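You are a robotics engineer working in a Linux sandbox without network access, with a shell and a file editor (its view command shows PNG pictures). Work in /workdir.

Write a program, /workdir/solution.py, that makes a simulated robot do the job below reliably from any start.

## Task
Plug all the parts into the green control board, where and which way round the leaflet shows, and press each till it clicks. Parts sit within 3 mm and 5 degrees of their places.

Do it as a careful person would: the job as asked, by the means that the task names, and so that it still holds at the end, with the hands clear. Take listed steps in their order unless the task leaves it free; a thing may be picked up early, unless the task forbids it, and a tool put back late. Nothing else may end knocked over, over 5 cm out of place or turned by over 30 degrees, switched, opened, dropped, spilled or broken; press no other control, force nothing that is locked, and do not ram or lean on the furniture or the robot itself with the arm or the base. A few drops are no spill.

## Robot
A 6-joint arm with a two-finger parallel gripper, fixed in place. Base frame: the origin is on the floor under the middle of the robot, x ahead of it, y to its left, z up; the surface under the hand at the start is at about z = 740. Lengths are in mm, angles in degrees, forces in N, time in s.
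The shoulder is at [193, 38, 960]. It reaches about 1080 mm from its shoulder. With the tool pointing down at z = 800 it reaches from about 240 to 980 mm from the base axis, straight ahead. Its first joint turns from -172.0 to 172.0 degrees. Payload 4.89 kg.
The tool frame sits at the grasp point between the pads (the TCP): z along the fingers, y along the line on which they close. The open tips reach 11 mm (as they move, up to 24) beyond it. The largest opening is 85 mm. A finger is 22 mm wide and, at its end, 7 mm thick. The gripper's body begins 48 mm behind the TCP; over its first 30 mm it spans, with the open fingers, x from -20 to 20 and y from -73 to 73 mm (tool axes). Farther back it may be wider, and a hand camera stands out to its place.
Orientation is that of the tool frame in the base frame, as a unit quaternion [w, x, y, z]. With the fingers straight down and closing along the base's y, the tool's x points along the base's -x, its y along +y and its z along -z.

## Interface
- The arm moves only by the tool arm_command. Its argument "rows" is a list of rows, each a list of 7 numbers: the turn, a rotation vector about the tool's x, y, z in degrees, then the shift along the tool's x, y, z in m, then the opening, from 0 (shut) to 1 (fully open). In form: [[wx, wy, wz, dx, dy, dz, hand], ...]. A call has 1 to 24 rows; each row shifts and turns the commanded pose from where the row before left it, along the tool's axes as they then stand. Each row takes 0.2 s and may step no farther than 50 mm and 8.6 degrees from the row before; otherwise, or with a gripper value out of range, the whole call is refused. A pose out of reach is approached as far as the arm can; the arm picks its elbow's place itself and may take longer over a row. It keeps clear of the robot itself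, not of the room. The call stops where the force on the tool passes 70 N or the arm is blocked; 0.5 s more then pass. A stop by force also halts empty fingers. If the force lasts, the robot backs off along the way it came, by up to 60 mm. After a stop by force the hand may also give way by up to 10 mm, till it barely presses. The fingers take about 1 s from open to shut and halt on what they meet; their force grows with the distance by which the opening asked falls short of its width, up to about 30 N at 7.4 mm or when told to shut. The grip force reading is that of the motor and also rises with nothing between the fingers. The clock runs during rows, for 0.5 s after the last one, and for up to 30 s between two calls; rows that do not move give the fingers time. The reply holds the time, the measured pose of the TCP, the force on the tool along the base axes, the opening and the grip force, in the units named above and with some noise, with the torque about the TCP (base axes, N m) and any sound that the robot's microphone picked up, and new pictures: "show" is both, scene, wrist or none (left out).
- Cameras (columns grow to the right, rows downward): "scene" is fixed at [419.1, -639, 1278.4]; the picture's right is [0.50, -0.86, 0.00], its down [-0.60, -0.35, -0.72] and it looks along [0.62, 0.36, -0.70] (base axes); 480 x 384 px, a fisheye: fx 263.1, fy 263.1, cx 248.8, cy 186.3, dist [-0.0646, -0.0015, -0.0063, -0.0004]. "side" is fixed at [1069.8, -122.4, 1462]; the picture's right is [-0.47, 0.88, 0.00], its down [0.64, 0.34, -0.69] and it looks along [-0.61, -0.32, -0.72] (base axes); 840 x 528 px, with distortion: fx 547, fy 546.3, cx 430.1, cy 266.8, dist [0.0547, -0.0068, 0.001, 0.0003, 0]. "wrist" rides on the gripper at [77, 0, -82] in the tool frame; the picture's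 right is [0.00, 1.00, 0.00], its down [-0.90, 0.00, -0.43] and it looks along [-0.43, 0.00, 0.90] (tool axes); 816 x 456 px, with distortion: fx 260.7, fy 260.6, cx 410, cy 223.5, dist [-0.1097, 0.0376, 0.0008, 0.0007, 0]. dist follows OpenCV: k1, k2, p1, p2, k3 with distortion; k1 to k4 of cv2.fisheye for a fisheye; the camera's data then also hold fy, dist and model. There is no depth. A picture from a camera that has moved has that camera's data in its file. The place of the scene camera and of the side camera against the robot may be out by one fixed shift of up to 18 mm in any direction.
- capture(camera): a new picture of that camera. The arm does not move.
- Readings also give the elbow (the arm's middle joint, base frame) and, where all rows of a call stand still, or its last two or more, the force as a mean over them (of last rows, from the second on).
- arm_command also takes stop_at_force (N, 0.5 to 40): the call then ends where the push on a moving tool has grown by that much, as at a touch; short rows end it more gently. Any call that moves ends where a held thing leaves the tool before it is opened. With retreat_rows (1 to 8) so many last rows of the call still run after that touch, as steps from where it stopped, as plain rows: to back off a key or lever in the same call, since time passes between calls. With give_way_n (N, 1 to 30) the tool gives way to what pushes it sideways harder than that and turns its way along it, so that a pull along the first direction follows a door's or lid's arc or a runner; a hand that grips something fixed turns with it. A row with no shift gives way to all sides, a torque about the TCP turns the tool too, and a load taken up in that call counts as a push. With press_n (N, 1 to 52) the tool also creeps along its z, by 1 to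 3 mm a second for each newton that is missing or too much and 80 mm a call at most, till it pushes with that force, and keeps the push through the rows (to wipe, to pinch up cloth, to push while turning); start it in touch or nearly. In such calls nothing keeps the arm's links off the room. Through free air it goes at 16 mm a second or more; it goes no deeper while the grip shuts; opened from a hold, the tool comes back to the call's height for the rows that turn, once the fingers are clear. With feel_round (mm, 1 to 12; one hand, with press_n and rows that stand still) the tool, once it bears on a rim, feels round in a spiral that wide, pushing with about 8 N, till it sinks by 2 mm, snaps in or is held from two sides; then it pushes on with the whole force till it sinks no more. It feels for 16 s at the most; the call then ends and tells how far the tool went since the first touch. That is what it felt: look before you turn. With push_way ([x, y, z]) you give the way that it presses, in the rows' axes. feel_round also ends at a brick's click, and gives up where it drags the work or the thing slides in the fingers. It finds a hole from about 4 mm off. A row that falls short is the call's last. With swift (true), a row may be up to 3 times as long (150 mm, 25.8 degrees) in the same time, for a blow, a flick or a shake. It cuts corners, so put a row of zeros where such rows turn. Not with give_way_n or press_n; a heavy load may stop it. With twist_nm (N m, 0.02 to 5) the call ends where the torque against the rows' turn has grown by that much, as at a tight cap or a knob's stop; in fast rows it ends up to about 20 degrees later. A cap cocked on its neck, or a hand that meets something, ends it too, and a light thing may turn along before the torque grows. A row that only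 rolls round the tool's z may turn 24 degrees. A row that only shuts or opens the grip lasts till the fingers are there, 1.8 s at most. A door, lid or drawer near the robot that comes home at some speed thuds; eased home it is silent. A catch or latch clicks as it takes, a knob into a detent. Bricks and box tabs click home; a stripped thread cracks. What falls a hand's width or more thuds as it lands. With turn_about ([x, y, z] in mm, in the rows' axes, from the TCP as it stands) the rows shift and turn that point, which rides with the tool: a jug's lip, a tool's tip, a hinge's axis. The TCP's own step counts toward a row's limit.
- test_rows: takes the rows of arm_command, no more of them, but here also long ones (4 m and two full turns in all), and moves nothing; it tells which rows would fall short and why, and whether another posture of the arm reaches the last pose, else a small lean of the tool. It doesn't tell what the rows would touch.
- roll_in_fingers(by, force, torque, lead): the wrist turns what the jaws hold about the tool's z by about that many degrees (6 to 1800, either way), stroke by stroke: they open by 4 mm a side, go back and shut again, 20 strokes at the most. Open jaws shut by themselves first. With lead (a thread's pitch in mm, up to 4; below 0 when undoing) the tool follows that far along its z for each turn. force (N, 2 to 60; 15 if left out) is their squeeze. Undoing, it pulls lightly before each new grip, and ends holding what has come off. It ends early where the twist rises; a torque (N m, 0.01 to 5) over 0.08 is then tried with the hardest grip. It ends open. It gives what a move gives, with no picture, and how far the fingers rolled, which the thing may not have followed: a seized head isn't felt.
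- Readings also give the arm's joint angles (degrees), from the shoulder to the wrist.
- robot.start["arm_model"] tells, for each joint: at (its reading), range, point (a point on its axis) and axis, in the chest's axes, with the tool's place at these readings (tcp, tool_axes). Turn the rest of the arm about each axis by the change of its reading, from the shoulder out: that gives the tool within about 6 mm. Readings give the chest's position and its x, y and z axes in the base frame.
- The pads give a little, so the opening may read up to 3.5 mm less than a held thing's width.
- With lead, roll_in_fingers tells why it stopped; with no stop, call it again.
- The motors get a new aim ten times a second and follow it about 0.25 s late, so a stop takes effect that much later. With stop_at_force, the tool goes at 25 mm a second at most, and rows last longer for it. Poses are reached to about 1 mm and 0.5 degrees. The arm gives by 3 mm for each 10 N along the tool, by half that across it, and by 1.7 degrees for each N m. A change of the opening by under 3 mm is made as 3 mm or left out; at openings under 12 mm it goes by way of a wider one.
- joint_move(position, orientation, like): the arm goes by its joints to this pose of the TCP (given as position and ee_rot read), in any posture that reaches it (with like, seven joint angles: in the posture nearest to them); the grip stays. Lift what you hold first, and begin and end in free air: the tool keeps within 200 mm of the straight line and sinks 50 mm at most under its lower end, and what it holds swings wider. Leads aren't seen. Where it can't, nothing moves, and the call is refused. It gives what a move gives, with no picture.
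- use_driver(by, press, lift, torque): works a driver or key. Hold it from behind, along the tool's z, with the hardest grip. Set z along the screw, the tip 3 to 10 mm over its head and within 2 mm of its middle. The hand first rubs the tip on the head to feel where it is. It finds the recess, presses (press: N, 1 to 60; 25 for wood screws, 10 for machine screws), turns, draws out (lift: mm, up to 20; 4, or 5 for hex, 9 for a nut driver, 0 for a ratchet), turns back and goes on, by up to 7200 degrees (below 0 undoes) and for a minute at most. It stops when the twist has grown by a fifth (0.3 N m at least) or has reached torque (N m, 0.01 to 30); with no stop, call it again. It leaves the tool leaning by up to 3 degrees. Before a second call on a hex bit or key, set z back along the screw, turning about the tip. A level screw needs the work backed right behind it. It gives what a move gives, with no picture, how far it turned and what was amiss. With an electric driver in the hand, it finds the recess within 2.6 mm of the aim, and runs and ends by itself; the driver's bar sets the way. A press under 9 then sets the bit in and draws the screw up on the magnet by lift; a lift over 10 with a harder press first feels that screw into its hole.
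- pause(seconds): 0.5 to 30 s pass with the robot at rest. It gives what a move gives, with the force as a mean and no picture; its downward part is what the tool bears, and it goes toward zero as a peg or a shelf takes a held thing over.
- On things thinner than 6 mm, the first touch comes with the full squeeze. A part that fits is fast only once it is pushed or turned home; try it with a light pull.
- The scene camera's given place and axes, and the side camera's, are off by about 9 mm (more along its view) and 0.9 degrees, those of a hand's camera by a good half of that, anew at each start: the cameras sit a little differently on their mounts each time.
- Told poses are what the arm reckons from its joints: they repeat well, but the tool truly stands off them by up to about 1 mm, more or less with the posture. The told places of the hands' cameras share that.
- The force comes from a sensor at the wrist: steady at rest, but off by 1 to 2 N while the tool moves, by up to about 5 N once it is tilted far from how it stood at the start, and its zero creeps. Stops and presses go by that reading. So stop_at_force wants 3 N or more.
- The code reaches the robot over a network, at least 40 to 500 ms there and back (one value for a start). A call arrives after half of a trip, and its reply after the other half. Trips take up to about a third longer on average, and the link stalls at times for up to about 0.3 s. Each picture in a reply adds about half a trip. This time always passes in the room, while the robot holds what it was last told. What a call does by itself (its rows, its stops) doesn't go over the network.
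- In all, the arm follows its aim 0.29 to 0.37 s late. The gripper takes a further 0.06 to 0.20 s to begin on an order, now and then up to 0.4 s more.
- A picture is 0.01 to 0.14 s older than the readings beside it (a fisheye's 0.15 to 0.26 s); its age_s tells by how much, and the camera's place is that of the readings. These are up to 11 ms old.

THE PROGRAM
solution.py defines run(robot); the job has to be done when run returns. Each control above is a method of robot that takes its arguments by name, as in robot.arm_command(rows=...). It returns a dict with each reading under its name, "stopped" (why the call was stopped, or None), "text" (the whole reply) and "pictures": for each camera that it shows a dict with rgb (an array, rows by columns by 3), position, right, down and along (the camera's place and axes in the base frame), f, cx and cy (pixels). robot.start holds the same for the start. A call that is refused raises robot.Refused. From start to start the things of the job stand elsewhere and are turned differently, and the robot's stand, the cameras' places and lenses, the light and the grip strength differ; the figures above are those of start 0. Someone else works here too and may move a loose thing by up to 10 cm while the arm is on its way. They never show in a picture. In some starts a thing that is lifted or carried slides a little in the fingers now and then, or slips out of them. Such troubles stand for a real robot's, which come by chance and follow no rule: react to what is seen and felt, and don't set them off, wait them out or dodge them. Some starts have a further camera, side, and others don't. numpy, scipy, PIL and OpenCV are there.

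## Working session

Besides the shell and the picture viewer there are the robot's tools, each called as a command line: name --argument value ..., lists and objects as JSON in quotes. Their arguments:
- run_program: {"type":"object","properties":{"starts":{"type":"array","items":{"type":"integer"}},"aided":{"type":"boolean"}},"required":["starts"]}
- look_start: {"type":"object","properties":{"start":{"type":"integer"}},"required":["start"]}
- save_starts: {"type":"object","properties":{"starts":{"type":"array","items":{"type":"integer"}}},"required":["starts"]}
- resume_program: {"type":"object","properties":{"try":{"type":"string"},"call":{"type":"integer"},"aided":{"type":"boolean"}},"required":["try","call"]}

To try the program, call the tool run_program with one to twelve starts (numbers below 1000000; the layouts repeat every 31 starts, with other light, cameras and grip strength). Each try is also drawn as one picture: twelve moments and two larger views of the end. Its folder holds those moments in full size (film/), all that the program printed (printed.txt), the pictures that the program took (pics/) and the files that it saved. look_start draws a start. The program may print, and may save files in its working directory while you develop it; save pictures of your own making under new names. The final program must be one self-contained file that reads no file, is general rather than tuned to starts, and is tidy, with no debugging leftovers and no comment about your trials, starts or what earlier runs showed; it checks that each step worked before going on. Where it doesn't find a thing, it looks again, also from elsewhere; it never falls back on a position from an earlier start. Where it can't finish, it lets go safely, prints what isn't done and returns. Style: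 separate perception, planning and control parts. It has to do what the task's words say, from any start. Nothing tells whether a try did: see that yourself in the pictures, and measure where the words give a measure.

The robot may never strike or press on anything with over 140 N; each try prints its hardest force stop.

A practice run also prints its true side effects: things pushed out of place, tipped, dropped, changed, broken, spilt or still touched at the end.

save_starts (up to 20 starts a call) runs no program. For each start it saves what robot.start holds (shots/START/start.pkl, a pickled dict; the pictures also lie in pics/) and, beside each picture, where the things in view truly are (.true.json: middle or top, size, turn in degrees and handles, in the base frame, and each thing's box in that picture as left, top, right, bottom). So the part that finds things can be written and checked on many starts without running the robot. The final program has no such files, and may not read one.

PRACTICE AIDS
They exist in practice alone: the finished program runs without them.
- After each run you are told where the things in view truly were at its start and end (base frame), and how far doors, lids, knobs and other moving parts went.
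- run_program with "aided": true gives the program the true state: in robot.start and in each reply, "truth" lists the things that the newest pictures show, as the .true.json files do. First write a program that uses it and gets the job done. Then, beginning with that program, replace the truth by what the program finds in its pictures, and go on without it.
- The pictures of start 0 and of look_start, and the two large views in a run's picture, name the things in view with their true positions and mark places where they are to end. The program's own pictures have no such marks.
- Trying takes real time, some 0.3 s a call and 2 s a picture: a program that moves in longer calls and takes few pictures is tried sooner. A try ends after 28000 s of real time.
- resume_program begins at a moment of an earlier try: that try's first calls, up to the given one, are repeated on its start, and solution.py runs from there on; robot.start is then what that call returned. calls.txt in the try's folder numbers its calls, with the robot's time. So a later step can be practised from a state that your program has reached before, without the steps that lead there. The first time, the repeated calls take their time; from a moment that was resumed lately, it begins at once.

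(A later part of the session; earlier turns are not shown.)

```bash
cd /workdir; sed -n 400,770p src/e_control.py
```

```text
        scene, kind = self.scene, wanted[0]
        near = np.r_[near[:2], scene.bench[2, 3]]
        views = [*views, self.look_at(near, 230, views)]
        if not self.check_board(views[-1]):
            self.refind_board()
        if not self.search(wanted, near, views):
            scene.loose += [Part(kind, at) for at in scene.sockets(kind) + scene.pockets(kind)]
        return views

    def study(self, part, views):
        """Look at a part afresh from several sides, and replace it by what lies there, if any."""
        scene = self.scene
        views.append(self.look_at(part.middle, 145))
        self.check_holder(views[-1])
        scene.loose = [other for other in scene.loose if other is part or norm(other.middle - part.middle)
                       > 0.75 * (other.kind.shape.radius + part.kind.shape.radius)]
        things, best = scene.things(part), part
        for kinds, any_tilt in (([part.kind], False), ([part.kind], True), (scene.unfitted, False)):
            ends = best.pose[:3, 2] * (1, 1, 0) * best.kind.dotted_end
            views.append(self.look_at(part.middle, 145, views, ends))
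            any_tilt |= len(kinds) == 1 and not lies_flat(part.kind, part.pose, scene)
            rivals = [fit_part(part.kind, part.pose, views[-3:], scene, things),
                      identify(part.middle, views[-3:], kinds, scene, part, any_tilt)]
            best = polish(likeliest(rivals), scene, things)
            note("study", best.kind.name, best.verdict, "up", best.pose[2, :3], "moved", gap(best.pose, part.pose)[0], dot_agreement(best.kind, best.pose, best.views))
            sure = not best.kind.dotted_end or dot_agreement(best.kind, best.pose, best.views) > 0.5
            if sure and best.verdict.quality > 0.3 or best.verdict.evidence < 50:
                break
        scene.loose.remove(part)
        if best.verdict.convincing:
            scene.loose.append(best)
            self.review(best, views)
        return best if best in scene.loose else None

    def review(self, part, views):
        """Bring a part's neighbours up to date with the views of it."""
        scene = self.scene
        for other in [other for other in scene.loose if 0 < norm(other.middle - part.middle) < NEIGHBOURHOOD]:
            showing = best_views(views, other.middle, 2)
            if showing and judge(other.kind, other.pose, showing, scene, scene.things(other)).evidence < 50:
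                note("gone", other.kind.name, other.middle)
                scene.loose.remove(other)
        for view in views[-2:]:
            self.take_stock(view, views, [], part.middle)

    def confirm(self, part):
        """See, from just over it, that a part still lies there, and exactly where."""
        view, things = self.view(), self.scene.things(part)
        views = [view] if lies_flat(part.kind, part.pose, self.scene) else [view, *part.views]
        at = settle(part.kind, part.pose, views, self.scene, things, (3, 2, 1.5))
        verdict = judge(part.kind, at, [view], self.scene, things)
        note("confirm", untwist(inverse(part.pose) @ at), verdict)
        if verdict.outline < 0.25 or max(gap(at, part.pose)) > 5:
            raise Trouble("the part isn't where it was seen")
        part.pose = at

    def check_hold(self, view):
        """Update the held part's pose in the hand. How far it has slid since the last check."""
        hold = self.arm.hold
        at, agreement = hold.imprint.locate(view)
        corners = hold.kind.shape.corners
        slid = norm(apply(at, corners) - apply(hold.in_tool, corners), axis=1).max()
        note("in hand", untwist(at @ inverse(hold.in_tool))[1], apply(at, hold.kind.shape.middle) - apply(hold.in_tool, hold.kind.shape.middle), agreement, "down", view.tool[2, :3] * -1)
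        if agreement < 0.25:
            hold.imprint = None
            raise Trouble("the part has turned in the fingers")
        if slid > 0.7:
            hold.in_tool = at
        return slid


class Fitter:
    """Carries out the job, part by part."""

    def __init__(self, robot):
        self.scene = Scene()
        self.arm = Arm(robot, self.scene)
        self.scout = Scout(self.arm, self.scene)

    def planner(self, kind, without=None):
        return Planner(self.arm.kinematics, self.scene, kind, without)

    def do_job(self):
        """Fit all the parts in the leaflet's order, and check them."""
        for attempt in range(3):
            try:
                self.scout.survey()
                break
            except Trouble as trouble:
                print(f"While looking round: {trouble}")
        else:
            return
        for _ in range(2):
            for kind in KINDS:
                while self.scene.free_seats(kind) and self.arm.hold is None and self.fit(kind):
                    pass
            try:
                self.scout.inspect()
            except Trouble as trouble:
                print(f"While checking the board: {trouble}")
            if not self.scene.unfitted:
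                break

    def fit(self, kind):
        """Bring one more part of this kind into a socket. Whether that worked."""
        before = len(self.scene.seated)
        for _ in range(HANDLINGS):
            try:
                self.handle(kind)
            except Trouble as trouble:
                print(f"{kind.name}: {trouble}")
                self.free_hand()
                if isinstance(trouble, Lost) or self.arm.hold is not None:
                    return False
            if len(self.scene.seated) > before:
                self.scene.tried.clear()
                return True
        return False

    def handle(self, kind):
        """Pick a part up once, and take it to its socket or to a place for a better grasp."""
        part = None
        for part in self.scout.find(kind):
            seat = self.scene.seat_under(kind, part.pose)
            if seat is not None:
                return self.press_with_fingertips(part, seat)
            planner = self.planner(kind, part)
            plan = planner.plan_pick(part, planner.sockets())
            if plan is not None:
                return self.carry(part, *plan)
        if part is None:
            raise Lost("it wasn't found")
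        self.make_room(part)

    def make_room(self, part):
        """For a part that can't be grasped: move a part that is in the way, or else drag it free."""
        scene = self.scene
        alone = Planner(self.arm.kinematics, replace(scene, loose=[]), part.kind)
        places = np.array([part.middle, *[socket.pose[:3, 3] for socket in alone.sockets()]])
        distances = {other: norm(places - other.middle, axis=1).min() for other in scene.loose}
        if alone.plan_pick(part, alone.sockets()) is not None:
            for other in sorted(distances, key=distances.get):
                if other is not part and distances[other] < 130 and self.move_aside(other, part.middle):
                    return
        self.drag(part)

    def move_aside(self, part, point):
        """Take a part to a free place away from a point. Whether there was a way to."""
        part = self.scout.study(part, []) if part in self.scene.loose else None
        if part is None:
            return False
        planner = self.planner(part.kind, part)
        plan = planner.plan_pick(part, planner.rests_at(planner.free_spots(avoid=point)))
        if plan is not None:
            self.carry(part, *plan)
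        return plan is not None

    def drag(self, part):
        """Slide a part into the open, under the shut fingertips."""
        arm = self.arm
        plan = self.planner(part.kind, part).plan_drag(part)
        if plan is None:
            raise Trouble("there is no way to grasp it")
        tool, way = plan
        note("drag", part.middle, way, lowest_tip(tool, 0), "lean", angle_between(tool[:3, 2], -UP))
        arm.command = 0.0
        arm.travel(hover_over(tool))
        self.scout.confirm(part)
        if arm.creep(shift(z=-2) @ tool) < 4:
            start = arm.tool
            arm.press(DRAG_FORCE, path=arm.line(arm.aim, shift(*way) @ arm.aim, 2))
            note("dragged", (arm.tool - start)[:3, 3], arm.reading["force"])
            part.pose = shift(*(arm.tool - start)[:2, 3]) @ part.pose
        arm.move(hover_over(arm.aim), 6)
        self.scout.refind_board()

    def carry(self, part, grasp, tool, station):
        note("plan", part.kind.name, station.role, grasp.widths, grasp.costs, grasp.press_costs, "lean", angle_between(tool[:3, 2], -UP),
             "then", angle_between((station.pose @ grasp.tools[0])[:3, 2], -UP), "tips", lowest_tip(tool, grasp.widths[0]) - self.scene.bench[2, 3])
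        self.pick(part, grasp, tool)
        if station.role == "socket":
            self.plug_in(station)
        else:
            self.set_down(station)

    # ---- taking a part ----

    def pick(self, part, grasp, tool):
        arm, scene, width = self.arm, self.scene, grasp.widths[0]
        from_part = inverse(part.pose) @ tool
        arm.command = open_width(width, "source")
        arm.travel(hover_over(tool))
        self.scout.confirm(part)
        tool = part.pose @ from_part
        scene.tried.append(tool)
        arm.move(hover_over(tool, 24))
        arm.correct(0.5)
        if arm.creep(hover_over(tool, 2)) > 1:
            raise Trouble("the fingers met something on the way down")
        room = lowest_tip(tool, width) - scene.bench[2, 3]
        bench = arm.touch_down(4 + room) if room < 2.5 else None
        note("touch", room, None if bench is None else bench - scene.bench[2, 3])
        if bench is not None:
            if bench - scene.bench[2, 3] > 2.5:
                raise Trouble("the fingers stand on something beside the part")
            tool = shift(z=bench - scene.bench[2, 3]) @ tool
        arm.move(tool)
        arm.correct(0.5)
        arm.set_opening(0)
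        note("grip", arm.opening, width, arm.reading["force"], untwist(inverse(tool) @ arm.tool))
        if abs(arm.opening - width) > 2.5:
            raise Trouble(f"the fingers closed to {arm.opening:.1f} mm, not {width:.1f}")
        scene.loose.remove(part)
        hold = arm.hold = Hold(part.kind, grasp)
        hold.in_tool = twist(untwist(inverse(arm.tool) @ tool) * (0, 1, 0, 1, 0, 1)) @ hold.in_tool
        hold.imprint = Imprint(part.kind.shape, hold.in_tool, self.scout.view())
        arm.move(hover_over(tool), 6)

    # ---- setting it somewhere ----

    def arrive(self, station):
        """Bring the held part over a station. Returns its pose there, and the view from above."""
        arm, hold, scene = self.arm, self.arm.hold, self.scene
        on_board = inverse(scene.board) @ station.pose
        for attempt in range(3):
            arm.travel(hover_over(station.pose @ inverse(hold.in_tool)))
            view = self.scout.view()
            slid = self.scout.check_hold(view) if hold.imprint else 0.0
            if station.role == "socket":
                before = scene.board
                if not self.scout.check_board(view) and attempt == 0:
                    self.scout.refind_board()
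                station = replace(station, pose=scene.board @ on_board)
                slid = max(slid, *gap(before, scene.board))
            elif station.role == "pocket":
                before = scene.holder
                if not self.scout.check_holder(view):
                    raise Trouble("the holder has been moved")
                scene.holder = refine(HOLDER, before, [view], (0.1, 0.1, 1, 2, 2, 0.3), self.scout.things_in(view))
                note("holder", untwist(inverse(before) @ scene.holder))
                station = replace(station, pose=scene.holder @ inverse(before) @ station.pose)
            wanted = hover_over(station.pose @ inverse(hold.in_tool))
            if slid > 2.5:
                station = self.planner(hold.kind).plan_put(hold.grasp, [station])
                if station is None:
                    raise Trouble("the part can't be set there as it is now held")
                on_board = inverse(scene.board) @ station.pose
                wanted = hover_over(station.pose @ inverse(hold.in_tool))
            if max(gap(arm.aim, wanted)) < 15:
                return station.pose @ inverse(hold.in_tool)
        raise Trouble("the part or its place keeps moving")

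    def enter(self, tool, entry):
        """Lower the held part into a socket or pocket. Whether it has got past the rim."""
        arm = self.arm
        arm.move(shift(z=entry + 16) @ tool, 8)
        if arm.creep(shift(z=entry + 2.5) @ tool) > 1:
            return False
        arm.correct(0.25)
        arm.creep(shift(z=-3) @ tool, 1.5)
        inside = max(3.0, (arm.tool - tool)[2, 3] - 0.9)
        for feel in (0.0, 3.0):
            if (arm.tool - tool)[2, 3] > inside:
                note("enter", (arm.tool - tool)[:3, 3] @ self.scene.board[:3, :3])
                arm.press(GUIDE_FORCE, feel)
        return (arm.tool - tool)[2, 3] < max(3.5, inside)

    def plug_in(self, station):
        arm, hold = self.arm, self.arm.hold
        on_board = inverse(self.scene.board) @ station.pose
        for attempt in range(3):
            held = hold.in_tool
            tool = self.arrive(replace(station, pose=self.scene.board @ on_board))
            if attempt and max(gap(held, hold.in_tool)) > 0.5:
                raise Trouble("the part gives way in the fingers")
            clicks = arm.clicks
            if self.enter(tool, hold.kind.entry) and arm.clicks == clicks:
                arm.press_home()
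            note("pressed", hold.kind.name, arm.clicks > clicks, "part in seat frame", untwist(inverse(self.scene.board @ shift(*station.seat)) @ arm.tool @ hold.in_tool @ inverse(pose(on_board[:3, :3]))))
            if arm.clicks > clicks or (arm.tool - tool)[2, 3] < 0.5 and arm.resists_pull():
                self.scene.seated.append((hold.kind, station.seat))
                return self.let_go("socket")
            arm.move(hover_over(arm.aim), 5)
        raise Trouble("the part doesn't go into its socket")

    def set_down(self, station):
        arm, hold = self.arm, self.arm.hold
        tool = self.arrive(station)
        if station.role == "pocket":
            if not self.enter(tool, POCKET_ENTRY):
                raise Trouble("the part doesn't go into the holder")
        else:
            if hold.imprint:
                arm.move(hover_over(tool, 28))
            if not arm.creep(hover_over(tool, 3)):
                arm.creep(hover_over(tool, -4 if hold.imprint else -HOVER), 0.8)
            note("set down", station.role, (arm.tool - tool)[2, 3])
            if hold.imprint and (arm.tool - tool)[2, 3] > 6:
                hold.imprint = None
                self.scene.clutter = np.vstack([self.scene.clutter, station.pose[:3, 3] + 20 * UP])
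                raise Trouble("something is in the way where the part was to be set down")
        self.scene.loose.append(Part(hold.kind, arm.tool @ hold.in_tool))
        self.let_go(station.role)

    def let_go(self, role):
        arm = self.arm
        width, arm.hold = arm.hold.width, None
        arm.set_opening(open_width(width, role))
        arm.move(hover_over(arm.aim, 14), 3)
        arm.move(hover_over(arm.aim, HOVER - 14))

    def press_with_fingertips(self, part, seat):
        """Press home a part that already stands in its socket."""
        arm, scene = self.arm, self.scene
        tool = self.planner(part.kind, part).plan_press(part.pose)
        if tool is None:
            raise Trouble("the fingertips can't reach the part's top")
        arm.command = 0.0
        arm.travel(hover_over(tool))
        self.scout.confirm(part)
        arm.creep(shift(z=-8) @ tool, 2.5)
        clicked = arm.press_home()
        proud = lowest_tip(arm.tool, 0) - scene.board[2, 3] - seat[2] - part.kind.shape.high[2]
        note("fingertips", clicked, proud)
        arm.move(hover_over(tool), 8)
        if not clicked and proud > 0.7:
            raise Trouble("the part doesn't click")
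        scene.loose.remove(part)
        scene.seated.append((part.kind, seat))

    def free_hand(self):
        """After some trouble: rise clear, and set down what the hand holds."""
        arm = self.arm
        for _ in range(4):
            try:
                if arm.hold is None and arm.command == 0 and arm.opening > 2:
                    arm.set_opening(open_width(arm.opening, "source"))
                arm.move(hover_over(arm.aim, max(0, self.scene.bench[2, 3] + 70 - arm.aim[2, 3])), 5)
                if arm.hold is not None:
                    station = self.planner(arm.hold.kind).plan_put_away(arm.hold.grasp)
                    if station is None:
                        raise Trouble("there is nowhere to set the part down")
                    self.set_down(station)
                return
            except Trouble as trouble:
                print(f"While freeing the hand: {trouble}")

    def withdraw(self):
        """Leave the hand empty and open, well over the bench."""
        arm = self.arm
        try:
            if arm.hold is not None:
                arm.creep(shift(z=self.scene.bench[2, 3] - arm.aim[2, 3]) @ arm.aim)
                self.let_go("bench")
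            self.scout.look_at(self.scene.board[:3, 3], 300)
        except Trouble as trouble:
            print(f"While withdrawing: {trouble}")


def run(robot):
    fitter = Fitter(robot)
    fitter.do_job()
    fitter.withdraw()
    missing = [kind.name for kind in KINDS for _ in fitter.scene.free_seats(kind)]
    print(f"Not plugged in: {', '.join(missing)}." if missing else "All the parts are plugged in.")
```

```bash
cd /workdir; cat src/d_planning.py
```

```text
# ======================================================================================
# Planning: what the arm can reach, how to grasp and regrasp, and which way to go
# ======================================================================================

HOVER = 36.0             # the hand comes and goes straight over this height
MAX_LEAN = 67.0          # of the tool from the vertical
TIP_ROOM = 0.5           # the least room under the fingertips; more at a socket
DRAG = 30.0              # a part that can't be grasped is slid this far
REGRASP_COST = 5.0
SLACK = {"source": 3.0, "bench": 3.0, "pocket": 3.0, "socket": 2.0}  # of each open finger


class Kinematics:
    """The six-joint arm with its elbow up, measured from the robot's own model of it."""

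    def __init__(self, start):
        model = start["arm_model"]
        points = np.array(model["point"]) + start["chest position"]
        axes = np.array(model["axis"])
        self.base = points[0]
        self.upper = norm(np.cross(points[3] - points[1], axes[1]))
        self.fore = norm(np.cross(points[4] - points[3], axes[1]))
        self.aside = (points[5] - points[0]) @ axes[1]
        self.wrist = norm(np.cross(points[6] - points[5], axes[6]))
        self.tool = (np.add(model["tcp"], start["chest position"]) - points[5]) @ axes[6]
        self.limits = np.delete(model["range"], 2, 0) + (6, -6)
        self.limits[2, 0], self.limits[4] = 12, (24, 156)  # clear of the singular postures

    def solve(self, tools, leeway=0.0):
        """Joint angles (NaN out of reach) and the centres of balls that cover wrist and forearm."""
        x, z = tools[:, :3, 0], tools[:, :3, 2]
        centre = tools[:, :3, 3] - self.tool * z - self.base
        swing = np.arctan2(centre[:, 1], centre[:, 0]) - np.arcsin(
            np.minimum(self.aside / norm(centre[:, :2], axis=1), 1))
        ahead = np.c_[np.cos(swing), np.sin(swing), 0 * swing]
        left = np.cross(UP, ahead)
        link = unit(np.cross(z, left))
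        pitch = np.arctan2(-link[:, 2], (link * ahead).sum(1))
        end = centre - self.wrist * link - self.aside * left
        reach, height = (end * ahead).sum(1), end[:, 2]
        bend = np.arccos(np.clip((reach ** 2 + height ** 2 - self.upper ** 2 - self.fore ** 2)
                                 / (2 * self.upper * self.fore), -1, 1))
        lift = np.arctan2(reach, height) - np.arctan2(self.fore * np.sin(bend),
                                                      self.upper + self.fore * np.cos(bend))
        joints = np.degrees(np.c_[swing, lift, bend, lift + bend - pitch,
                                  np.arccos(np.clip((z * left).sum(1), -1, 1)),
                                  np.arctan2((x * np.cross(link, z)).sum(1), -(x * link).sum(1))])
        beyond = (joints < self.limits[:, 0] - leeway) | (joints > self.limits[:, 1] + leeway)
        inward = np.minimum(reach + 80, norm(tools[:, :2, 3] - self.base[:2], axis=1)) < 280 - 5 * leeway
        joints[beyond.any(1) | inward] = np.nan
        elbow = self.upper * (np.sin(lift)[:, None] * ahead + np.cos(lift)[:, None] * UP)
        balls = [centre + 55 * z, centre, centre - 25 * z, centre - 50 * link,
                 centre - (self.wrist + 20) * link, end + 70 * left, end - 15 * left,
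                 0.8 * end + 0.2 * elbow, 0.6 * end + 0.4 * elbow]
        return joints, np.stack(balls, 1) + self.base

    @staticmethod
    def strain(joints):
        """A cost: high where the arm is nearly straight, or close to a joint's end or to itself."""
        swing, _, bend, first, second, roll = joints.T
        excess = [-swing - 98, first - 228, second + 12 * np.abs(np.sin(np.radians(roll))) - 152]
        return (14 / bend) ** 2 + (roll / 175) ** 12 + (np.maximum(excess, 0) ** 2).sum(0) / 5

    def forward(self, joints):
        swing, lift, bend, first, second, roll = joints.T
        return (shift(*self.base) @ turn("z", swing) @ turn("y", lift) @ shift(z=self.upper)
                @ turn("y", bend) @ shift(0, self.aside, self.fore) @ turn("y", -first)
                @ shift(self.wrist) @ turn("x", 90 - second) @ turn("y", 180) @ turn("z", roll)
                @ shift(z=self.tool))


class Relief:
    """The height of the obstacles over each spot of the bench."""

    def __init__(self, frame, cell, reach, solids=(), points=np.zeros((0, 3))):
        self.to_grid = np.diag([1 / cell, 1 / cell, 1, 1]) @ shift(reach, reach) @ inverse(frame)
        self.cell = cell
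        heights = np.zeros((int(2 * reach / cell),) * 2, np.float32)
        x, y, z = np.clip(apply(self.to_grid, points), 0, len(heights) - 1).T
        heights[np.int32(y + 0.5), np.int32(x + 0.5)] = z
        for corners in sorted((apply(self.to_grid, solid.corners) for solid in solids),
                              key=lambda corners: corners[:, 2].max()):
            outline = cv2.convexHull(np.int32(corners[:, :2] * 16))
            cv2.fillConvexPoly(heights, outline, float(corners[:, 2].max()), shift=4)
        self.grown = {0: heights}

    def clearances(self, tools, points, margin):
        """For each tool pose, the heights of its points over all that is within margin of them."""
        if margin not in self.grown:
            size = 2 * int(round(margin / self.cell)) + 1
            self.grown[margin] = cv2.dilate(
                self.grown[0], cv2.getStructuringElement(cv2.MORPH_ELLIPSE, (size, size)))
        heights = self.grown[margin]
        placed = spread(np.float32(self.to_grid @ tools), np.float32(points))
        cells = np.clip(placed[..., :2] + 0.5, 0, len(heights) - 1).astype(np.int32)
        return placed[..., 2] - heights[cells[..., 1], cells[..., 0]]

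    def clearance(self, tools, points, margin):
        return self.clearances(tools, points, margin).min(1)

    def arm_is_clear(self, balls):
        return self.clearance(np.eye(4)[None], balls, 52) > 54


@cache
def finger_points(opening, slack):
    """Points on both fingers' lower ends, at this opening and with slack more on each side."""
    points = [Shape(finger(width)[:2], spacing=3.5).edge_samples[0]
              for width in (opening, min(opening + 2 * slack, FULL_OPENING))]
    points = np.vstack([points[0][points[0][:, 1] < opening / 2 + 1], finger(opening)[0].corners,
                        points[1][points[1][:, 1] > opening / 2 + slack + 1]])
    return np.vstack([points, points * (1, -1, 1)])


@cache
def body_points(opening):
    """Points on the rest of the hand."""
    links = finger(opening)[2:]
    solids = [*links, *[link.moved(turn("z", 180)) for link in links], *PALM, CAMERA_BODY]
    body = Shape(solids, spacing=13)
    return np.vstack([body.corners, body.edge_samples[0]])


def open_width(width, role):
    """How far the fingers open round a part. To less than 14 mm they don't go directly."""
    return max(width + 2 * SLACK[role], 14.0)


def hover_over(tool, height=HOVER):
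    """The tool drawn back upward, in the plane of its pads."""
    closing = tool[:3, 1]
    return shift(*height * unit(UP - closing[2] * closing)) @ tool


# ---- grasps ----

@dataclass
class Grasps:
    """Ways to hold one kind of part."""

    tools: np.ndarray        # tool poses in the part's frame
    widths: np.ndarray
    costs: np.ndarray        # high for small patches of contact, far from the part's middle
    press_costs: np.ndarray  # high where pressing the part home would turn it in the fingers

    def __getitem__(self, chosen):
        return Grasps(*[values[chosen] for values in vars(self).values()])


class Faces:
    """What two pads that close along one of a part's axes can touch of it."""

    STEP = 0.7

    def __init__(self, kind, axis):
        self.kind, self.closing = kind, np.eye(3)[axis]
        shape = kind.shape
        ranges = [np.arange(low + 0.3, high, self.STEP) for low, high in zip(shape.low, shape.high)]
        ranges[axis] = [0.0]
        points = np.array(list(product(*ranges)))
        depths = []
        for side in (1, -1):
            source = shape.middle + 4000 * side * self.closing
            depths.append(source @ self.closing * side - shape.cast(source, unit(points - source))[0])
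        solid = np.isfinite(depths).all(0)
        self.points, self.depths = points[solid], np.array(depths)[:, solid]

    def hold(self, tip, approach):
        """Width, middle along the closing axis, cost and press cost of pads that end at tip."""
        offsets = self.points - tip
        covered = ((np.abs(offsets @ np.cross(self.closing, approach)) < PAD_WIDTH / 2 - 0.7)
                   & (offsets @ approach < -0.7) & (offsets @ approach > -PAD_LENGTH))
        if not covered.any():
            return None
        depths = self.depths[:, covered]
        outer = depths.max(1)
        patches = [self.points[covered][touching] for touching in depths > outer[:, None] - 0.45]
        low = np.max([patch.min(0) for patch in patches], 0) - 1.6
        high = np.min([patch.max(0) for patch in patches], 0) + 1.6
        patch = min((patch[((patch > low) & (patch < high)).all(1)] for patch in patches), key=len)
        beside = self.depths[:, offsets @ approach < 1].max(1)
        if len(patch) * self.STEP ** 2 < 8 or (beside - outer).max() > 1.7:
            return None
        centre, size = patch.mean(0), np.sqrt(patch.var(0).sum())
        lever = np.cross(centre - self.kind.mass_centre, self.closing)
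        bite = ((tip - patch) @ approach).max()
        cost = (3.2 / size) ** 2 + (norm(lever) / 9) ** 2 + (3.2 / bite) ** 4
        if cost > 5:
            return None
        press_cost = (np.cross(centre, self.closing)[2] / size) ** 2 + 0.5 * cost
        if (self.depths.max(1) - outer).max() > 1:  # not where it is widest: a last resort
            cost += 3 * REGRASP_COST
        return outer.sum(), (outer[0] - outer[1]) / 2, cost, press_cost


def tip_places(kind, approach, across):
    """Where the pads may end: on a grid round the part's middle, or just over what it rests on."""
    centre = kind.mass_centre
    tips = [centre + depth * approach + aside * across
            for aside, depth in product((-9, -4.5, 0, 4.5, 9), np.arange(-6.4, 10, 1.3))]
    for rest, _ in kind.steady_rests:
        up = rest[2, :3]
        along = np.cross(up, np.cross(approach, across))
        if norm(along) > 0.999 and angle_between(approach, -up) < MAX_LEAN:
            height = TIP_ROOM + 0.1 + PAD_WIDTH / 2 * abs(across @ up) - apply(rest, centre)[2]
            tips += [centre + height * up + step * along for step in np.arange(-18, 18.1, 0.9)]
    return tips


@cache
def grasps_of(kind):
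    found = []
    for axis in (0, 2) if kind.symmetry > 2 else (0, 1, 2):
        faces = Faces(kind, axis)
        closing = faces.closing
        for pitch in np.arange(0, 360, 5.0):
            approach = Rotation.from_rotvec(np.radians(pitch) * closing).apply(np.roll(closing, 1))
            across = np.cross(closing, approach)
            for tip in tip_places(kind, approach, across):
                tip = tip - (tip @ closing) * closing
                held = faces.hold(tip, approach)
                if held is None:
                    continue
                width, offset, cost, press_cost = held
                cost += ((tip - kind.mass_centre) @ across / 12) ** 2
                tool = pose(np.c_[across, closing, approach],
                            tip + offset * closing - fingertip(width) * approach)
                found += [(side, width, cost, press_cost) for side in (tool, tool @ turn("z", 180))]
    return Grasps(*map(np.array, zip(*found)))


@dataclass(eq=False)
class Station:
    """A pose at which a part lies, or at which it may be put."""

    pose: np.ndarray
    role: str                # "source", "bench", "pocket" or "socket"
    cost: float = 0.0
    seat: tuple = None       # of a socket


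class Planner:
    """Plans the handling of one part, in one state of the scene."""

    def __init__(self, kinematics, scene, kind, without=None):
        self.kinematics, self.scene, self.kind = kinematics, scene, kind
        solids = scene.obstacles(without)
        self.fine = Relief(scene.bench, 0.5, WORK_RADIUS + 40, solids)
        self.coarse = Relief(scene.bench, 4.0, 900, solids)
        self.clutter = Relief(scene.bench, 1.0, WORK_RADIUS + 40, points=scene.clutter)

    def costs(self, tools, widths, role, thorough=True):
        """What it costs to stand at each of these tool poses; inf where the arm can't."""
        costs = np.full(len(tools), np.inf)
        lean = angle_between(tools[:, :3, 2], -UP)
        tips = (tools[:, 2, 3] + fingertip(widths) * tools[:, 2, 2]
                - np.abs(tools[:, 2, 0]) * PAD_WIDTH / 2 - self.scene.bench[2, 3])
        index = np.flatnonzero((lean < MAX_LEAN) & (tips > TIP_ROOM))
        joints, balls = self.kinematics.solve(tools[index])
        above, _ = self.kinematics.solve(shift(z=HOVER + 10) @ tools[index])
        fits = np.isfinite(joints + above).all(1) & self.coarse.arm_is_clear(balls)
        fits &= self.coarse.clearance(tools[index], CAMERA_BODY.corners, 4) > 6
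        index, joints = index[fits], joints[fits]
        camera_low = np.maximum(-tools[index, 2, 0], 0)
        costs[index] = (lean[index] / 50) ** 2 + 3 * camera_low ** 4 + Kinematics.strain(joints)
        openings = np.ceil(widths[index] * 2) / 2
        for opening in np.unique(openings) if thorough else ():
            chosen = index[openings == opening]
            slack = (open_width(opening, role) - opening) / 2 if role else 0.0
            fingers = finger_points(opening, slack)
            body = self.coarse.clearance(tools[chosen], body_points(opening + 2 * slack), 8)
            tight = self.fine.clearance(tools[chosen], fingers, 0.5)
            roomy = self.fine.clearance(tools[chosen], fingers, 3)
            tangled = self.clutter.clearances(tools[chosen], fingers, 2) < 0
            room = TIP_ROOM + (0.6 if role == "socket" else -0.15)
            costs[chosen] += np.where((body > 5) & (tight > room), 0, np.inf)
            costs[chosen] += (1.5 * (roomy < room) + 0.7 / np.maximum(tight, 1) + 4 / np.maximum(body, 5)
                              + np.sqrt(tangled.sum(1)) * 2)
        return costs

    def options(self, station, grasps, thorough=True):
        """For each grasp, its least cost at the station and the part's pose for that."""
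        poses = np.array([station.pose @ twin for twin in self.kind.twins])
        costs = np.array([self.costs(at @ grasps.tools, grasps.widths, station.role, thorough)
                          for at in poses])
        if station.role == "socket":
            costs += grasps.press_costs
        return costs.min(0), poses[costs.argmin(0)]

    def first_leg(self, first_grasps, first_costs, goals):
        """The cheapest way to begin toward a goal, with regrasps on the way where it takes them.

        Returns the index of the first grasp and the station to go to, or None.
        """
        arrive = np.array([self.options(goal, first_grasps)[0] + goal.cost for goal in goals])
        total = first_costs + arrive
        if total.min() < first_costs.min() + REGRASP_COST + 3:
            chosen, grasp = np.unravel_index(total.argmin(), total.shape)
            return grasp, goals[chosen]
        grasps, stations = grasps_of(self.kind), goals + self.stops()
        is_goal = np.arange(len(stations)) < len(goals)
        extra = np.array([station.cost for station in stations])
        arrive, onward = (np.array([self.options(s, held, s in goals)[0] for s in stations])
                          for held in (first_grasps, grasps))
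        checked = is_goal.copy()
        while True:
            remaining, following = np.where(is_goal, extra, np.inf), np.full(len(stations), -1)
            for _ in range(3):
                holding = onward + remaining[:, None]
                leaving = onward + grasps.costs + holding.min(0)
                better = ~is_goal & (leaving.min(1) + REGRASP_COST + extra < remaining)
                following[better] = holding.argmin(0)[leaving.argmin(1)][better]
                remaining[better] = (leaving.min(1) + REGRASP_COST + extra)[better]
            total = first_costs + arrive + remaining[:, None]
            chosen, grasp = np.unravel_index(total.argmin(), total.shape)
            if not np.isfinite(total[chosen, grasp]):
                return None
            chain = [chosen]
            while following[chain[-1]] >= 0:
                chain.append(following[chain[-1]])
            if checked[chain].all():
                return grasp, stations[chosen]
            for index in np.array(chain)[~checked[chain]]:
                arrive[index] = self.options(stations[index], first_grasps)[0]
                onward[index] = self.options(stations[index], grasps)[0]
                checked[index] = True

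    def plan_pick(self, part, goals):
        """A grasp (one of Grasps), the tool's pose for it and where to take the part; or None."""
        grasps = grasps_of(self.kind)
        costs, poses = self.options(Station(part.pose, "source"), grasps)
        for tried in self.scene.tried:
            steps = inverse(tried) @ poses @ grasps.tools
            alike = np.maximum(np.abs(steps[:, 1, 1]) + steps[:, 2, 2] - 1, 0) ** 8
            costs += 1.5 * alike * (norm(steps[:, :3, 3], axis=1) < 25)
        usable = np.flatnonzero(np.isfinite(costs))
        if not goals or not len(usable):
            return None
        leg = self.first_leg(grasps[usable], (costs + grasps.costs)[usable], goals)
        if leg is None:
            return None
        best = usable[leg[0]]
        return grasps[[best]], poses[best] @ grasps.tools[best], self.plan_put(grasps[[best]], [leg[1]])

    def plan_put(self, grasp, stations):
        """The best of the stations for a part that is held so, turned to suit the hand; or None."""
        best, least = None, np.inf
        for station in stations:
            (cost,), (at,) = self.options(station, grasp)
            if cost + station.cost < least:
                best, least = replace(station, pose=at), cost + station.cost
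        return best

    def plan_put_away(self, grasp):
        """A place on the bench for a part that is held so; if need be, one where it tips over."""
        spots, in_tool = self.free_spots(), inverse(grasp.tools[0])
        lowest = max(apply(in_tool, self.kind.shape.corners)[:, 2].max(), fingertip(grasp.widths[0]) + 1)
        upright = [Station(spot @ turn("z", yaw) @ turn("y", 180) @ shift(z=-lowest) @ in_tool, "bench", 20)
                   for spot, yaw in product(spots, range(0, 360, 45))]
        return self.plan_put(grasp, self.rests_at(spots) + upright)

    def fingertips_over(self, top):
        """Tool poses, upright and leaning, that put the shut fingertips 2 mm over a point."""
        leans = [turn(axis, degrees) for axis in "xy" for degrees in range(-40, 41, 10)]
        tools = np.array([self.scene.board @ turn("z", yaw) @ turn("y", 180) @ lean
                          for yaw in range(0, 360, 45) for lean in leans])
        pad = finger(0.0)[0].corners
        tips = spread(tools, np.vstack([pad, pad * (1, -1, 1)]))
        lowest = tips[..., 2:] < tips[..., 2:].min(1, keepdims=True) + 1
        tools[:, :3, 3] += top + 2 * UP - (tips * lowest).sum(1) / lowest.sum(1)
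        return tools

    def plan_press(self, at):
        """The pose from which the shut fingertips press home a part in its socket, or None."""
        tools = self.fingertips_over(apply(at, self.kind.shape.high[2] * UP))
        costs = self.costs(shift(z=-10) @ tools, np.zeros(len(tools)), None)
        return tools[costs.argmin()] if np.isfinite(costs.min()) else None

    def ways_out(self, part):
        """The shifts by which a part can be slid, each with how crowded it then is."""
        def astray(point):
            return norm((self.scene.bench_points - point)[:, :2], axis=1).min()

        scene, outline = self.scene, apply(part.pose, self.kind.shape.edge_samples[0])
        shadow = outline * (1, 1, 0) + scene.bench[2, 3] * UP
        sunk = min(self.fine.clearance(np.eye(4)[None], outline, 0)[0], 0)
        on_board = any(map(scene.is_over_board, outline))  # which may then be dragged along
        for way in turn("z", np.arange(0, 360, 15))[:, :3, 0] * DRAG:
            path = np.array([shift(*way * share) for share in (0.25, 0.5, 0.75, 1)])
            if (self.fine.clearance(path, outline, 0).min() > sunk - 1.5
                    and astray(part.middle + way) <= max(astray(part.middle), 12)
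                    and not (on_board and norm(scene.board[:3, 3] + way - scene.home) > DRAG + 5)):
                yield way, sum((self.coarse.clearances(path[-1:], shadow, margin) < -0.5).mean()
                               for margin in (4, 12, 24, 40))

    def plan_drag(self, part):
        """The pose from which the shut fingertips drag a part by its top, and the shift; or None."""
        outline = apply(part.pose, self.kind.shape.edge_samples[0])
        centred = self.fingertips_over(outline[outline[:, 2] > outline[:, 2].max() - 1.5].mean(0))
        best, least = None, np.inf
        for (way, crowding), ahead in product(self.ways_out(part), (0, 5)):
            tools = shift(*ahead * unit(way)) @ centred
            costs = [self.costs(shift(*way * share - 3 * UP) @ tools, np.zeros(len(tools)), None)
                     for share in (0, 0.5, 1)]
            costs = np.max(costs, 0) + 5 * crowding + ahead
            if costs.min() < least:
                best, least = (tools[costs.argmin()], way), costs.min()
        return best

    def sockets(self):
        return [Station(self.scene.board @ shift(*seat), "socket", 3.0 * rank, seat)
                for rank, seat in enumerate(self.scene.free_seats(self.kind))]

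    def free_spots(self, count=3, avoid=None):
        """Frames on the bench with room all round, well within the arm's reach."""
        points = self.scene.bench_points
        frames = np.array([shift(*point) for point in points])
        room = sum((relief.clearance(frames, np.zeros((1, 3)), margin) > -0.5) * 1.0
                   for relief, margin in ((self.coarse, 48), (self.coarse, 64), (self.coarse, 88),
                                          (self.clutter, 25), (self.clutter, 35)))
        worth = room - (norm(points[:, :2] - self.kinematics.base[:2], axis=1) / 200 - 3.2) ** 2
        worth[self.coarse.clearance(frames, np.zeros((1, 3)), 32) < -0.5] = -np.inf
        if avoid is not None:
            worth[norm(points - avoid, axis=1) < 130] = -np.inf
        spots = []
        while len(spots) < count and np.isfinite(worth.max()):
            spots.append(frames[worth.argmax()])
            worth[norm(points - points[worth.argmax()], axis=1) < 110] = -np.inf
        return spots

    def rests_at(self, spots):
        """The steady ways to set the part down at these spots."""
        return [Station(spot @ turn("z", yaw) @ rest, "bench", 25 / tipping + 0.3 * rank)
                for (rank, spot), (rest, tipping) in product(enumerate(spots), self.kind.steady_rests)
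                for yaw in range(0, 360 // self.kind.symmetry if abs(rest[2, 2]) > 0.99 else 360, 30)]

    def stops(self):
        """Where the part can be put down for a new grasp: on the bench, or in the holder."""
        foot = self.kind.shape.corners * (1, 1, 0)
        return self.rests_at(self.free_spots(2)) + [
            Station(at, "pocket", 2.0) for at in self.scene.pockets(self.kind)
            if self.fine.clearance(at[None], foot, 3)[0] > -12]


# ---- viewpoints and routes ----

class Navigator:
    """Finds poses and ways in free air, for the hand at one opening with what it carries."""

    def __init__(self, kinematics, scene, opening, load=np.zeros((0, 3))):
        self.kinematics = kinematics
        unknown = LEAFLET_TOP + 10 if scene.leaflet is None else 24
        blanket = box(3000, 3000, 0, unknown, "table").moved(scene.bench)
        self.relief = Relief(scene.bench, 4.0, 900, scene.obstacles() + [blanket])
        opening = float(np.ceil(opening))
        self.points = np.vstack([finger_points(opening, 0.0)[::3], body_points(opening), load])

    def survey(self, tools, leeway=0.0):
        """For each tool pose: the joint angles, and the hand's clearance; -inf where the arm can't."""
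        joints, balls = self.kinematics.solve(tools, leeway)
        possible = np.isfinite(joints).all(1) & self.relief.arm_is_clear(balls)
        clearance = np.full(len(tools), -np.inf)
        clearance[possible] = self.relief.clearance(tools[possible], self.points, 8)
        return joints, clearance

    def viewpoint(self, target, distance, current, earlier=(), axis=(0, 0, 0)):
        """A tool pose nearby from which the camera sees the target, and not as the earlier views.

        Given a level axis, it rather looks from one of its ends.
        """
        tilt, azimuth, roll = np.array([(0, 0, roll) for roll in range(0, 360, 15)] + list(
            product((12, 24, 36, 48, 60), range(0, 360, 30), range(0, 360, 20)))).T
        aims = shift(*target) @ turn("z", azimuth) @ turn("y", tilt) @ turn("z", roll - azimuth)
        scales = (1.0, 1.2, 1.5, 2.0)
        cameras = np.vstack([aims @ shift(z=distance * scale) @ turn("x", 180 - 15) for scale in scales])
        tools = cameras @ inverse(CAMERA)
        joints, clearance = self.survey(tools)
        here = self.kinematics.solve(current[None], 10)[0]
        costs = (np.tile((tilt / 30) ** 2, len(scales)) + np.repeat(scales, len(tilt)) * 6
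                 + np.nan_to_num(np.abs(joints - here).max(1)) / 120 + 2 * Kinematics.strain(joints))
        costs -= 8 * np.abs(unit(cameras[:, :3, 3] - target) @ axis)
        for view in earlier:
            sights = angle_between(cameras[:, :3, 3] - target, view.origin - target)
            sides = angle_between(cameras[:, :3, 0], view.pose[:3, 0])
            costs += 3 * np.exp(-(sights / 30) ** 2) + 1.5 * np.exp(-(sides / 50) ** 2)
        costs[clearance < 15] = np.inf
        return tools[costs.argmin()] if np.isfinite(costs.min()) else None

    def risen(self, tool):
        """The tool raised straight up until it is free to go sideways, or as far as it gets.

        From the very edge of the arm's reach it is first brought back within it.
        """
        inward = unit((self.kinematics.base - tool[:3, 3]) * (1, 1, 0))
        for step in (0, 10, -10, 25, -25, 50, -50, 100):
            tools = np.array([shift(*step * inward + height * UP) @ tool for height in range(0, 330, 5)])
            joints, clearance = self.survey(tools, 4)
            reachable = np.logical_and.accumulate(np.isfinite(joints).all(1))
            if reachable[0]:
                return tools[np.where(reachable, np.minimum(clearance, 6), -np.inf).argmax()]
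        return tool

    def route(self, start, goal):
        """Closely spaced tool poses from over the start to over the goal, or None."""
        ends = np.array([self.risen(start), self.risen(goal)])
        joints, clearance = self.survey(ends, 5)
        if not np.isfinite(joints).all():
            return None
        shares = np.linspace(0, 1, 121)[:, None]
        bump = np.sin(np.pi * shares) ** 0.7
        wanted = min(5, clearance.min() - 1) + min(12, gap(*ends)[0] / 15) * bump[:, 0] ** 2
        postures = joints[0] + shares * (joints[1] - joints[0])
        for lift, straight in product((0, 15, 35, 70, 120, 200, 300), (True, False)):
            if straight:
                tools = self.kinematics.forward(postures)
                tools[:, :3, 3] = (1 - shares) * ends[0, :3, 3] + shares * ends[1, :3, 3] + lift * bump * UP
            else:
                tools = self.kinematics.forward(postures - lift / 12 * bump * (0, 1, 0, 1, 0, 0))
            angles, clearance = self.survey(tools, 5)
            if (clearance > wanted).all() and np.abs(np.diff(angles, axis=0)).max() < 8:
                return tools
        return None
```

```bash
cd /workdir; ls runs | tail -14; cat dev/pr.sh dev/tr.sh; cat dev/spy.py; cat dev/m_all.py; cat dev/m_drop.py; cat dev/dbg.py
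```

```text
023_start0
023_start1
023_start2
023_start3
023_start5
023_start8
024_start1
024_start3
025_start33
025_start35
025_start37
025_start38
025_start40
025_start42
#!/bin/sh
# compact log
sed -e 's/; the commanded pose is now.*//' -e "s/{'press_n': /P/; s/'feel_round': /f/; s/stopped in row [0-9]*: //; s/it sank and bears again, or is held from two sides/sank/" $1 | grep -v "^\.\?\s*$" | cut -c1-170
#!/bin/sh
# troubles only
for r in runs/$1*; do echo "#### $r"; /workdir/dev/pr.sh $r/printed.txt | grep -B${2:-0} "^[a-zA-Z][a-z ]*: \|pressed.*False\|nudge\|pocket\|P32\|f3.0\|thud\|holder now\|gone\|fingertips\|Trace\|Error\|in hand -\?[1-9]\|Not plugged" | cut -c1-160; done


# ---------------- development only ----------------
import pickle, time, sys, traceback
np.set_printoptions(precision=2, suppress=True, linewidth=200)
LOG = []
T0 = time.process_time()
class Spy:
    def __init__(s, robot): s._r = robot; s.start = robot.start; s.Refused = robot.Refused; s.n = 0; s.truth = robot.start.get('truth')
    def arm_command(s, **k):
        r = s._r.arm_command(**k); s.n += 1
        if r.get('pictures'): s.truth = r.get('truth')
        opts = {a: b for a, b in k.items() if a not in ('rows', 'push_way')}
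        if (r['stopped'] and 'as was asked' not in r['stopped']) or r.get('heard') or k.get('press_n', 0) > 1:
            print(f"   #{s.n} t{r['time_s']} {opts} heard={r.get('heard')} went={r.get('the tool went since the first touch')} F={r['force']} w={r['grip_width']} :: {str(r['stopped'])[:100]}")
        return r
_view = Scout.view
def view(self):
    pic = {}
    orig = self.arm.picture
    def picture():
        pic['p'] = orig(); return pic['p']
    self.arm.picture = picture
    try: v = _view(self)
    finally: del self.arm.picture
    sc = self.scene; v.n = self.arm.robot.n
    LOG.append(dict(n=v.n, who=[f.name for f in traceback.extract_stack()[-5:-1]], pic={k: x for k, x in pic['p'].items() if k != 'rgb'}, opening=self.arm.opening,
                    correction=self.camera.correction.copy(), gain=self.camera.gain.copy(), board=sc.board, leaflet=sc.leaflet, holder=sc.holder,
                    loose=[(p.kind.name, p.pose) for p in sc.loose], seated=[(k.name, s) for k, s in sc.seated], extra=(sc.edges, sc.clutter, sc.bench_points),
                    hold=None if self.arm.hold is None else (self.arm.hold.kind.name, self.arm.hold.in_tool), truth=self.arm.robot.truth,
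                    offset=self.arm.offset.copy(), miss=untwist(inverse(self.arm.aim) @ self.arm.tool), time=self.arm.reading['time_s']))
    if self.arm.hold is not None and self.arm.robot.truth:
        h = self.arm.hold; mid = apply(v.tool @ h.in_tool, h.kind.shape.middle)
        c = [t for t in self.arm.robot.truth if t['name'] == h.kind.name and 'centre' in t]
        if c:
            t = min(c, key=lambda t: norm(t['centre'] - mid)); T = v.tool @ h.in_tool
            print(f'  v{len(LOG) - 1} TRUE-held d(tool)', (t['centre'] - mid) @ v.tool[:3, :3], 'tilt', t.get('tilt'), f'vs {angle_between(T[:3, 2], UP):.1f} yaw', t.get('yaw'), f'vs {heading(T[:3, 0]):.1f}')
    return v
Scout.view = view
def dump(scene=None):
    import resource; print('mem MB', resource.getrusage(resource.RUSAGE_SELF).ru_maxrss // 1024)
    pickle.dump(LOG, open('views.pkl', 'wb'))
    print('cpu', round(time.process_time() - T0))
def note(*a):
    def f(x):
        if isinstance(x, Verdict): return f'[ev {x.evidence:.0f} c {x.colour:.2f} o {x.outline:.2f} q {x.quality:.2f} s {x.score:.0f}]'
        if isinstance(x, float): return f'{x:.2f}'
        return str(x)
    print(f'  v{len(LOG) - 1}', *map(f, a))
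_fit = Fitter.fit
def fit(self, kind):
    print('==', kind.name, 'call', self.arm.robot.n, 't', self.arm.reading['time_s'], 'loose', len(self.scene.loose), 'cpu', round(time.process_time() - T0))
    if not _fit(self, kind): raise SystemExit
    return True
Fitter.fit = fit
_run = run
def run(robot):
    try: _run(Spy(robot))
    except SystemExit: print('GAVE UP')
    finally:
        print(' ' * 3000)
        dump(); print('DONE', len(LOG[-1]['seated']))
_fit = Fitter.fit
FAILS = [0]
def fit(self, kind):
    print('==', kind.name, 'call', self.arm.robot.n, 't', self.arm.reading['time_s'], 'loose', len(self.scene.loose), 'cpu', round(time.process_time() - T0))
    ok = _fit(self, kind)
    if not ok:
        print('FAILED', kind.name); FAILS[0] += 1
        if FAILS[0] > 1: raise SystemExit
    return ok
Fitter.fit = fit
RNG = [None]; DROPPED = set()
_arrive = Fitter.arrive
def arrive(self, station):
    arm = self.arm; rng = RNG[0]
    key = (arm.hold.kind.name, len(self.scene.seated))
    if key not in DROPPED and arm.hold.imprint:
        DROPPED.add(key)
        if rng.random() < 0.5:
            route = arm.navigator().route(arm.aim, hover_over(station.pose @ inverse(arm.hold.in_tool)))
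            if route is not None:
                u = rng.random(); arm.travel(route[int(u * 120)])
                at = arm.tool @ arm.hold.in_tool
                print('DROP', arm.hold.kind.name, f'share {u:.2f} at', apply(inverse(self.scene.bench) @ at, arm.hold.kind.shape.middle), 'world', at[:3, 3], 'up', at[2, :3], 'call', arm.robot.n)
                width, arm.hold, arm.slipped_at = arm.hold.width, None, arm.tool[:3, 3]
                arm.set_opening(width + 14); arm.follow([arm.aim] * 2)
                raise Trouble('dropped on purpose')
    return _arrive(self, station)
Fitter.arrive = arrive
_run = run
def run(robot):
    RNG[0] = np.random.default_rng(int(robot.start['pictures']['wrist']['rgb'].sum()))
    try: _run(Spy(robot))
    except SystemExit: print('GAVE UP')
    finally:
        print(' ' * 3000)
        dump(); print('DONE', len(LOG[-1]['seated']))
import sys,time,pickle,os,json;sys.path[:0]=['/workdir','/workdir/dev'];os.chdir('/workdir')
from lib import *
from tplan import true_part,true_scene,KN,things as truth_things
np.set_printoptions(precision=2,suppress=True,linewidth=160)
def crop(view,P,half,n):
    P=np.array(P,float);al=unit(P-view.origin);r=view.pose[:3,0];r=unit(r-al*(r@al));d=np.cross(al,r)
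    g=(np.arange(n)+.5-n/2)*2*half/n;u,v=np.meshgrid(g,g)
    im,seen=view.sample(P+u[...,None]*r+v[...,None]*d);im[~seen]*=(1,.6,.6)
    im=((im.clip(0,255)/255.)**.75*255).astype(np.uint8)
    def to(Q):
        e=Q-view.origin;e=e/(e@al)[:,None]*norm(P-view.origin)
        return np.c_[e@r,e@d]*n/2/half+n/2-.5
    return im,to
def overlay(view,shape,T,half=None,n=236,things=(),text=''):
    im,to=crop(view,apply(T,shape.middle),half or shape.radius*1.25,n)
    tr=trace_outline(shape,T,view,1.5,things);P,w=tr.points,tr.weights
    for q,ww in zip(to(apply(T,P)),w): cv2.circle(im,(int(q[0]*16),int(q[1]*16)),15,(int(255*(1-ww)),int(255*ww),int(255*ww)),-1,cv2.LINE_AA,4)
    for i,t in enumerate(text.split('\n')): cv2.putText(im,t,(3,12+13*i),0,.4,(255,255,0),1,cv2.LINE_AA)
    return im
def sheet(ims,cols=8,name='pics/m.png'):
    ims=list(ims)+[ims[0]*0]*(-len(ims)%cols)
    cv2.imwrite(name,np.vstack([np.hstack(ims[i:i+cols]) for i in range(0,len(ims),cols)])[...,::-1])
import glob
def load(run):
    d=glob.glob(f'runs/{run}*')[0];L=pickle.load(open(d+'/views.pkl','rb'));files=sorted(glob.glob(d+'/pics/*_wrist.png'),key=lambda f:int(os.path.basename(f).split('_')[0]));files=files[len(files)-len(L):]
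    cam=Camera();cam.correction=L[-1]['correction']
    for e,f in zip(L,files):
        e['pic']['rgb']=cv2.imread(f)[...,::-1].copy();cam.gain=e['gain'];e['view']=cam.view(e['pic'],e['opening']);e['view'].n=e['n']
    return L
def scene_of(e):
    edges,clutter,bench_points=e.get('extra',([],None,None))
    return Scene(edges=edges,clutter=clutter,bench_points=bench_points,board=e['board'],leaflet=e['leaflet'],holder=e['holder'],loose=[Part(KN[n],T) for n,T in e['loose']],seated=[(KN[n],s) for n,s in e['seated']])
```

```bash
cd /workdir; grep -n -B14 -A22 "doesn't go into its socket" runs/025_start35/printed.txt | cut -c1-230 | head -90
```

```text
167-   #467 t1229.1 {'press_n': 32.0} heard=None went=None F=[-4.5, 4.5, 31.5] w=20.9 :: None
168-  v113 pressed terminal block False part in seat frame [-0.71 -0.29  0.25  0.02 -0.12 -0.7 ]
169-  v114 in hand 0.00 [0. 0. 0.] 0.9716425 down [0.64 0.   0.77]
170-  v114 board [-0.02  0.35  0.18  0.  ] 4
171-  v114 enter [-0.21  0.04  3.92]
172-   #480 t1253.3 {'press_n': 10.0} heard=None went=None F=[-0.5, 2.2, 8.6] w=20.9 :: None
173-   #481 t1255.7 {'press_n': 20.0} heard=None went=None F=[-0.6, 5.1, 20.3] w=20.9 :: None
174-   #482 t1258.0 {'press_n': 32.0} heard=None went=None F=[-2.6, 7.0, 33.1] w=20.9 :: None
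175-  v114 pressed terminal block False part in seat frame [-0.27  0.4   0.01 -0.02  0.1  -0.17]
176-  v115 in hand 0.00 [0. 0. 0.] 0.9764628 down [ 0.64 -0.    0.77]
177-  v115 board [-0.01 -0.05 -0.1   0.  ] 4
178-   #495 t1283.5 {'press_n': 20.0} heard=None went=None F=[-1.4, 5.2, 20.3] w=20.9 :: None
179-   #496 t1285.8 {'press_n': 32.0} heard=None went=None F=[-3.7, 6.8, 31.5] w=20.9 :: None
180-  v115 pressed terminal block False part in seat frame [-0.14 -0.14  0.09  0.17  0.36 -0.23]
181:terminal block: the part doesn't go into its socket
182-  v116 in hand 0.00 [0. 0. 0.] 0.8804383 down [-0.77 -0.    0.63]
183-  v116 set down bench 0.16
184-  v118 study terminal block [ev 1689 c 0.73 o 0.85 q 0.62 s 2280] up [-0.    1.   -0.01] moved 1.64 0.00
185-  v118 plan terminal block socket [20.6] [1.15] [0.83] lean 55.55 then 35.00 tips 0.60
186-  v119 confirm [-0.    0.12 -0.    0.28 -0.   -0.36] [ev 1375 c 0.61 o 0.57 q 0.35 s 1215]
187-  v119 touch 0.60 0.24
188-  v119 grip 20.90 20.60 [-1.8, 1.6, -2.2] [-0.17 -0.01 -0.    0.32 -0.06 -0.22]
189-  v121 in hand 0.00 [0. 0. 0.] 0.8419136 down [ 0.58 -0.01  0.82]
190-  v121 board [-0.02 -0.11  0.11  0.  ] 6
191-  v121 enter [-0.18  0.05  5.16]
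192-   #533 t1367.7 {'press_n': 10.0} heard=None went=None F=[-1.5, 2.5, 8.8] w=20.9 :: None
193-  v121 enter [-0.48  0.15  5.66]
194-   #534 t1370.6 {'press_n': 10.0, 'feel_round': 3.0} heard=None went=[-0.2, 0.4, -4.8] F=[-0.1, 1.4, 3.2] w=20.9 :: stopped in row 2: it sank and bears again, or is held from two sides; the commanded pose is now the 
195-   #535 t1373.0 {'press_n': 20.0} heard=snap went=None F=[-5.4, 4.9, 19.4] w=20.9 :: None
196-  v121 pressed terminal block True part in seat frame [ 0.04 -0.02 -0.19 -0.1  -0.03 -0.43]
197-== blade fuse call 539 t 1380.6 loose 7 cpu 215
198-  v123 study blade fuse [ev 1062 c 0.77 o 0.79 q 0.61 s 1329] up [-0.  1.  0.] moved 0.80 0.00
199-  v123 plan blade fuse bench [18.8] [1.18] [0.63] lean 0.00 then 0.00 tips 0.60
200-  v124 confirm [-0.    0.59  0.   -0.11  0.   -0.4 ] [ev 998 c 0.70 o 0.81 q 0.56 s 1246]
201-  v124 touch 0.60 None
202-  v124 grip 18.80 18.80 [0.6, 0.3, 0.3] [-0.11 -0.23  0.05 -0.2   0.31  0.15]
203-  v126 in hand 0.00 [0. 0. 0.] 0.6543957 down [ 0.01 -0.    1.  ]
```

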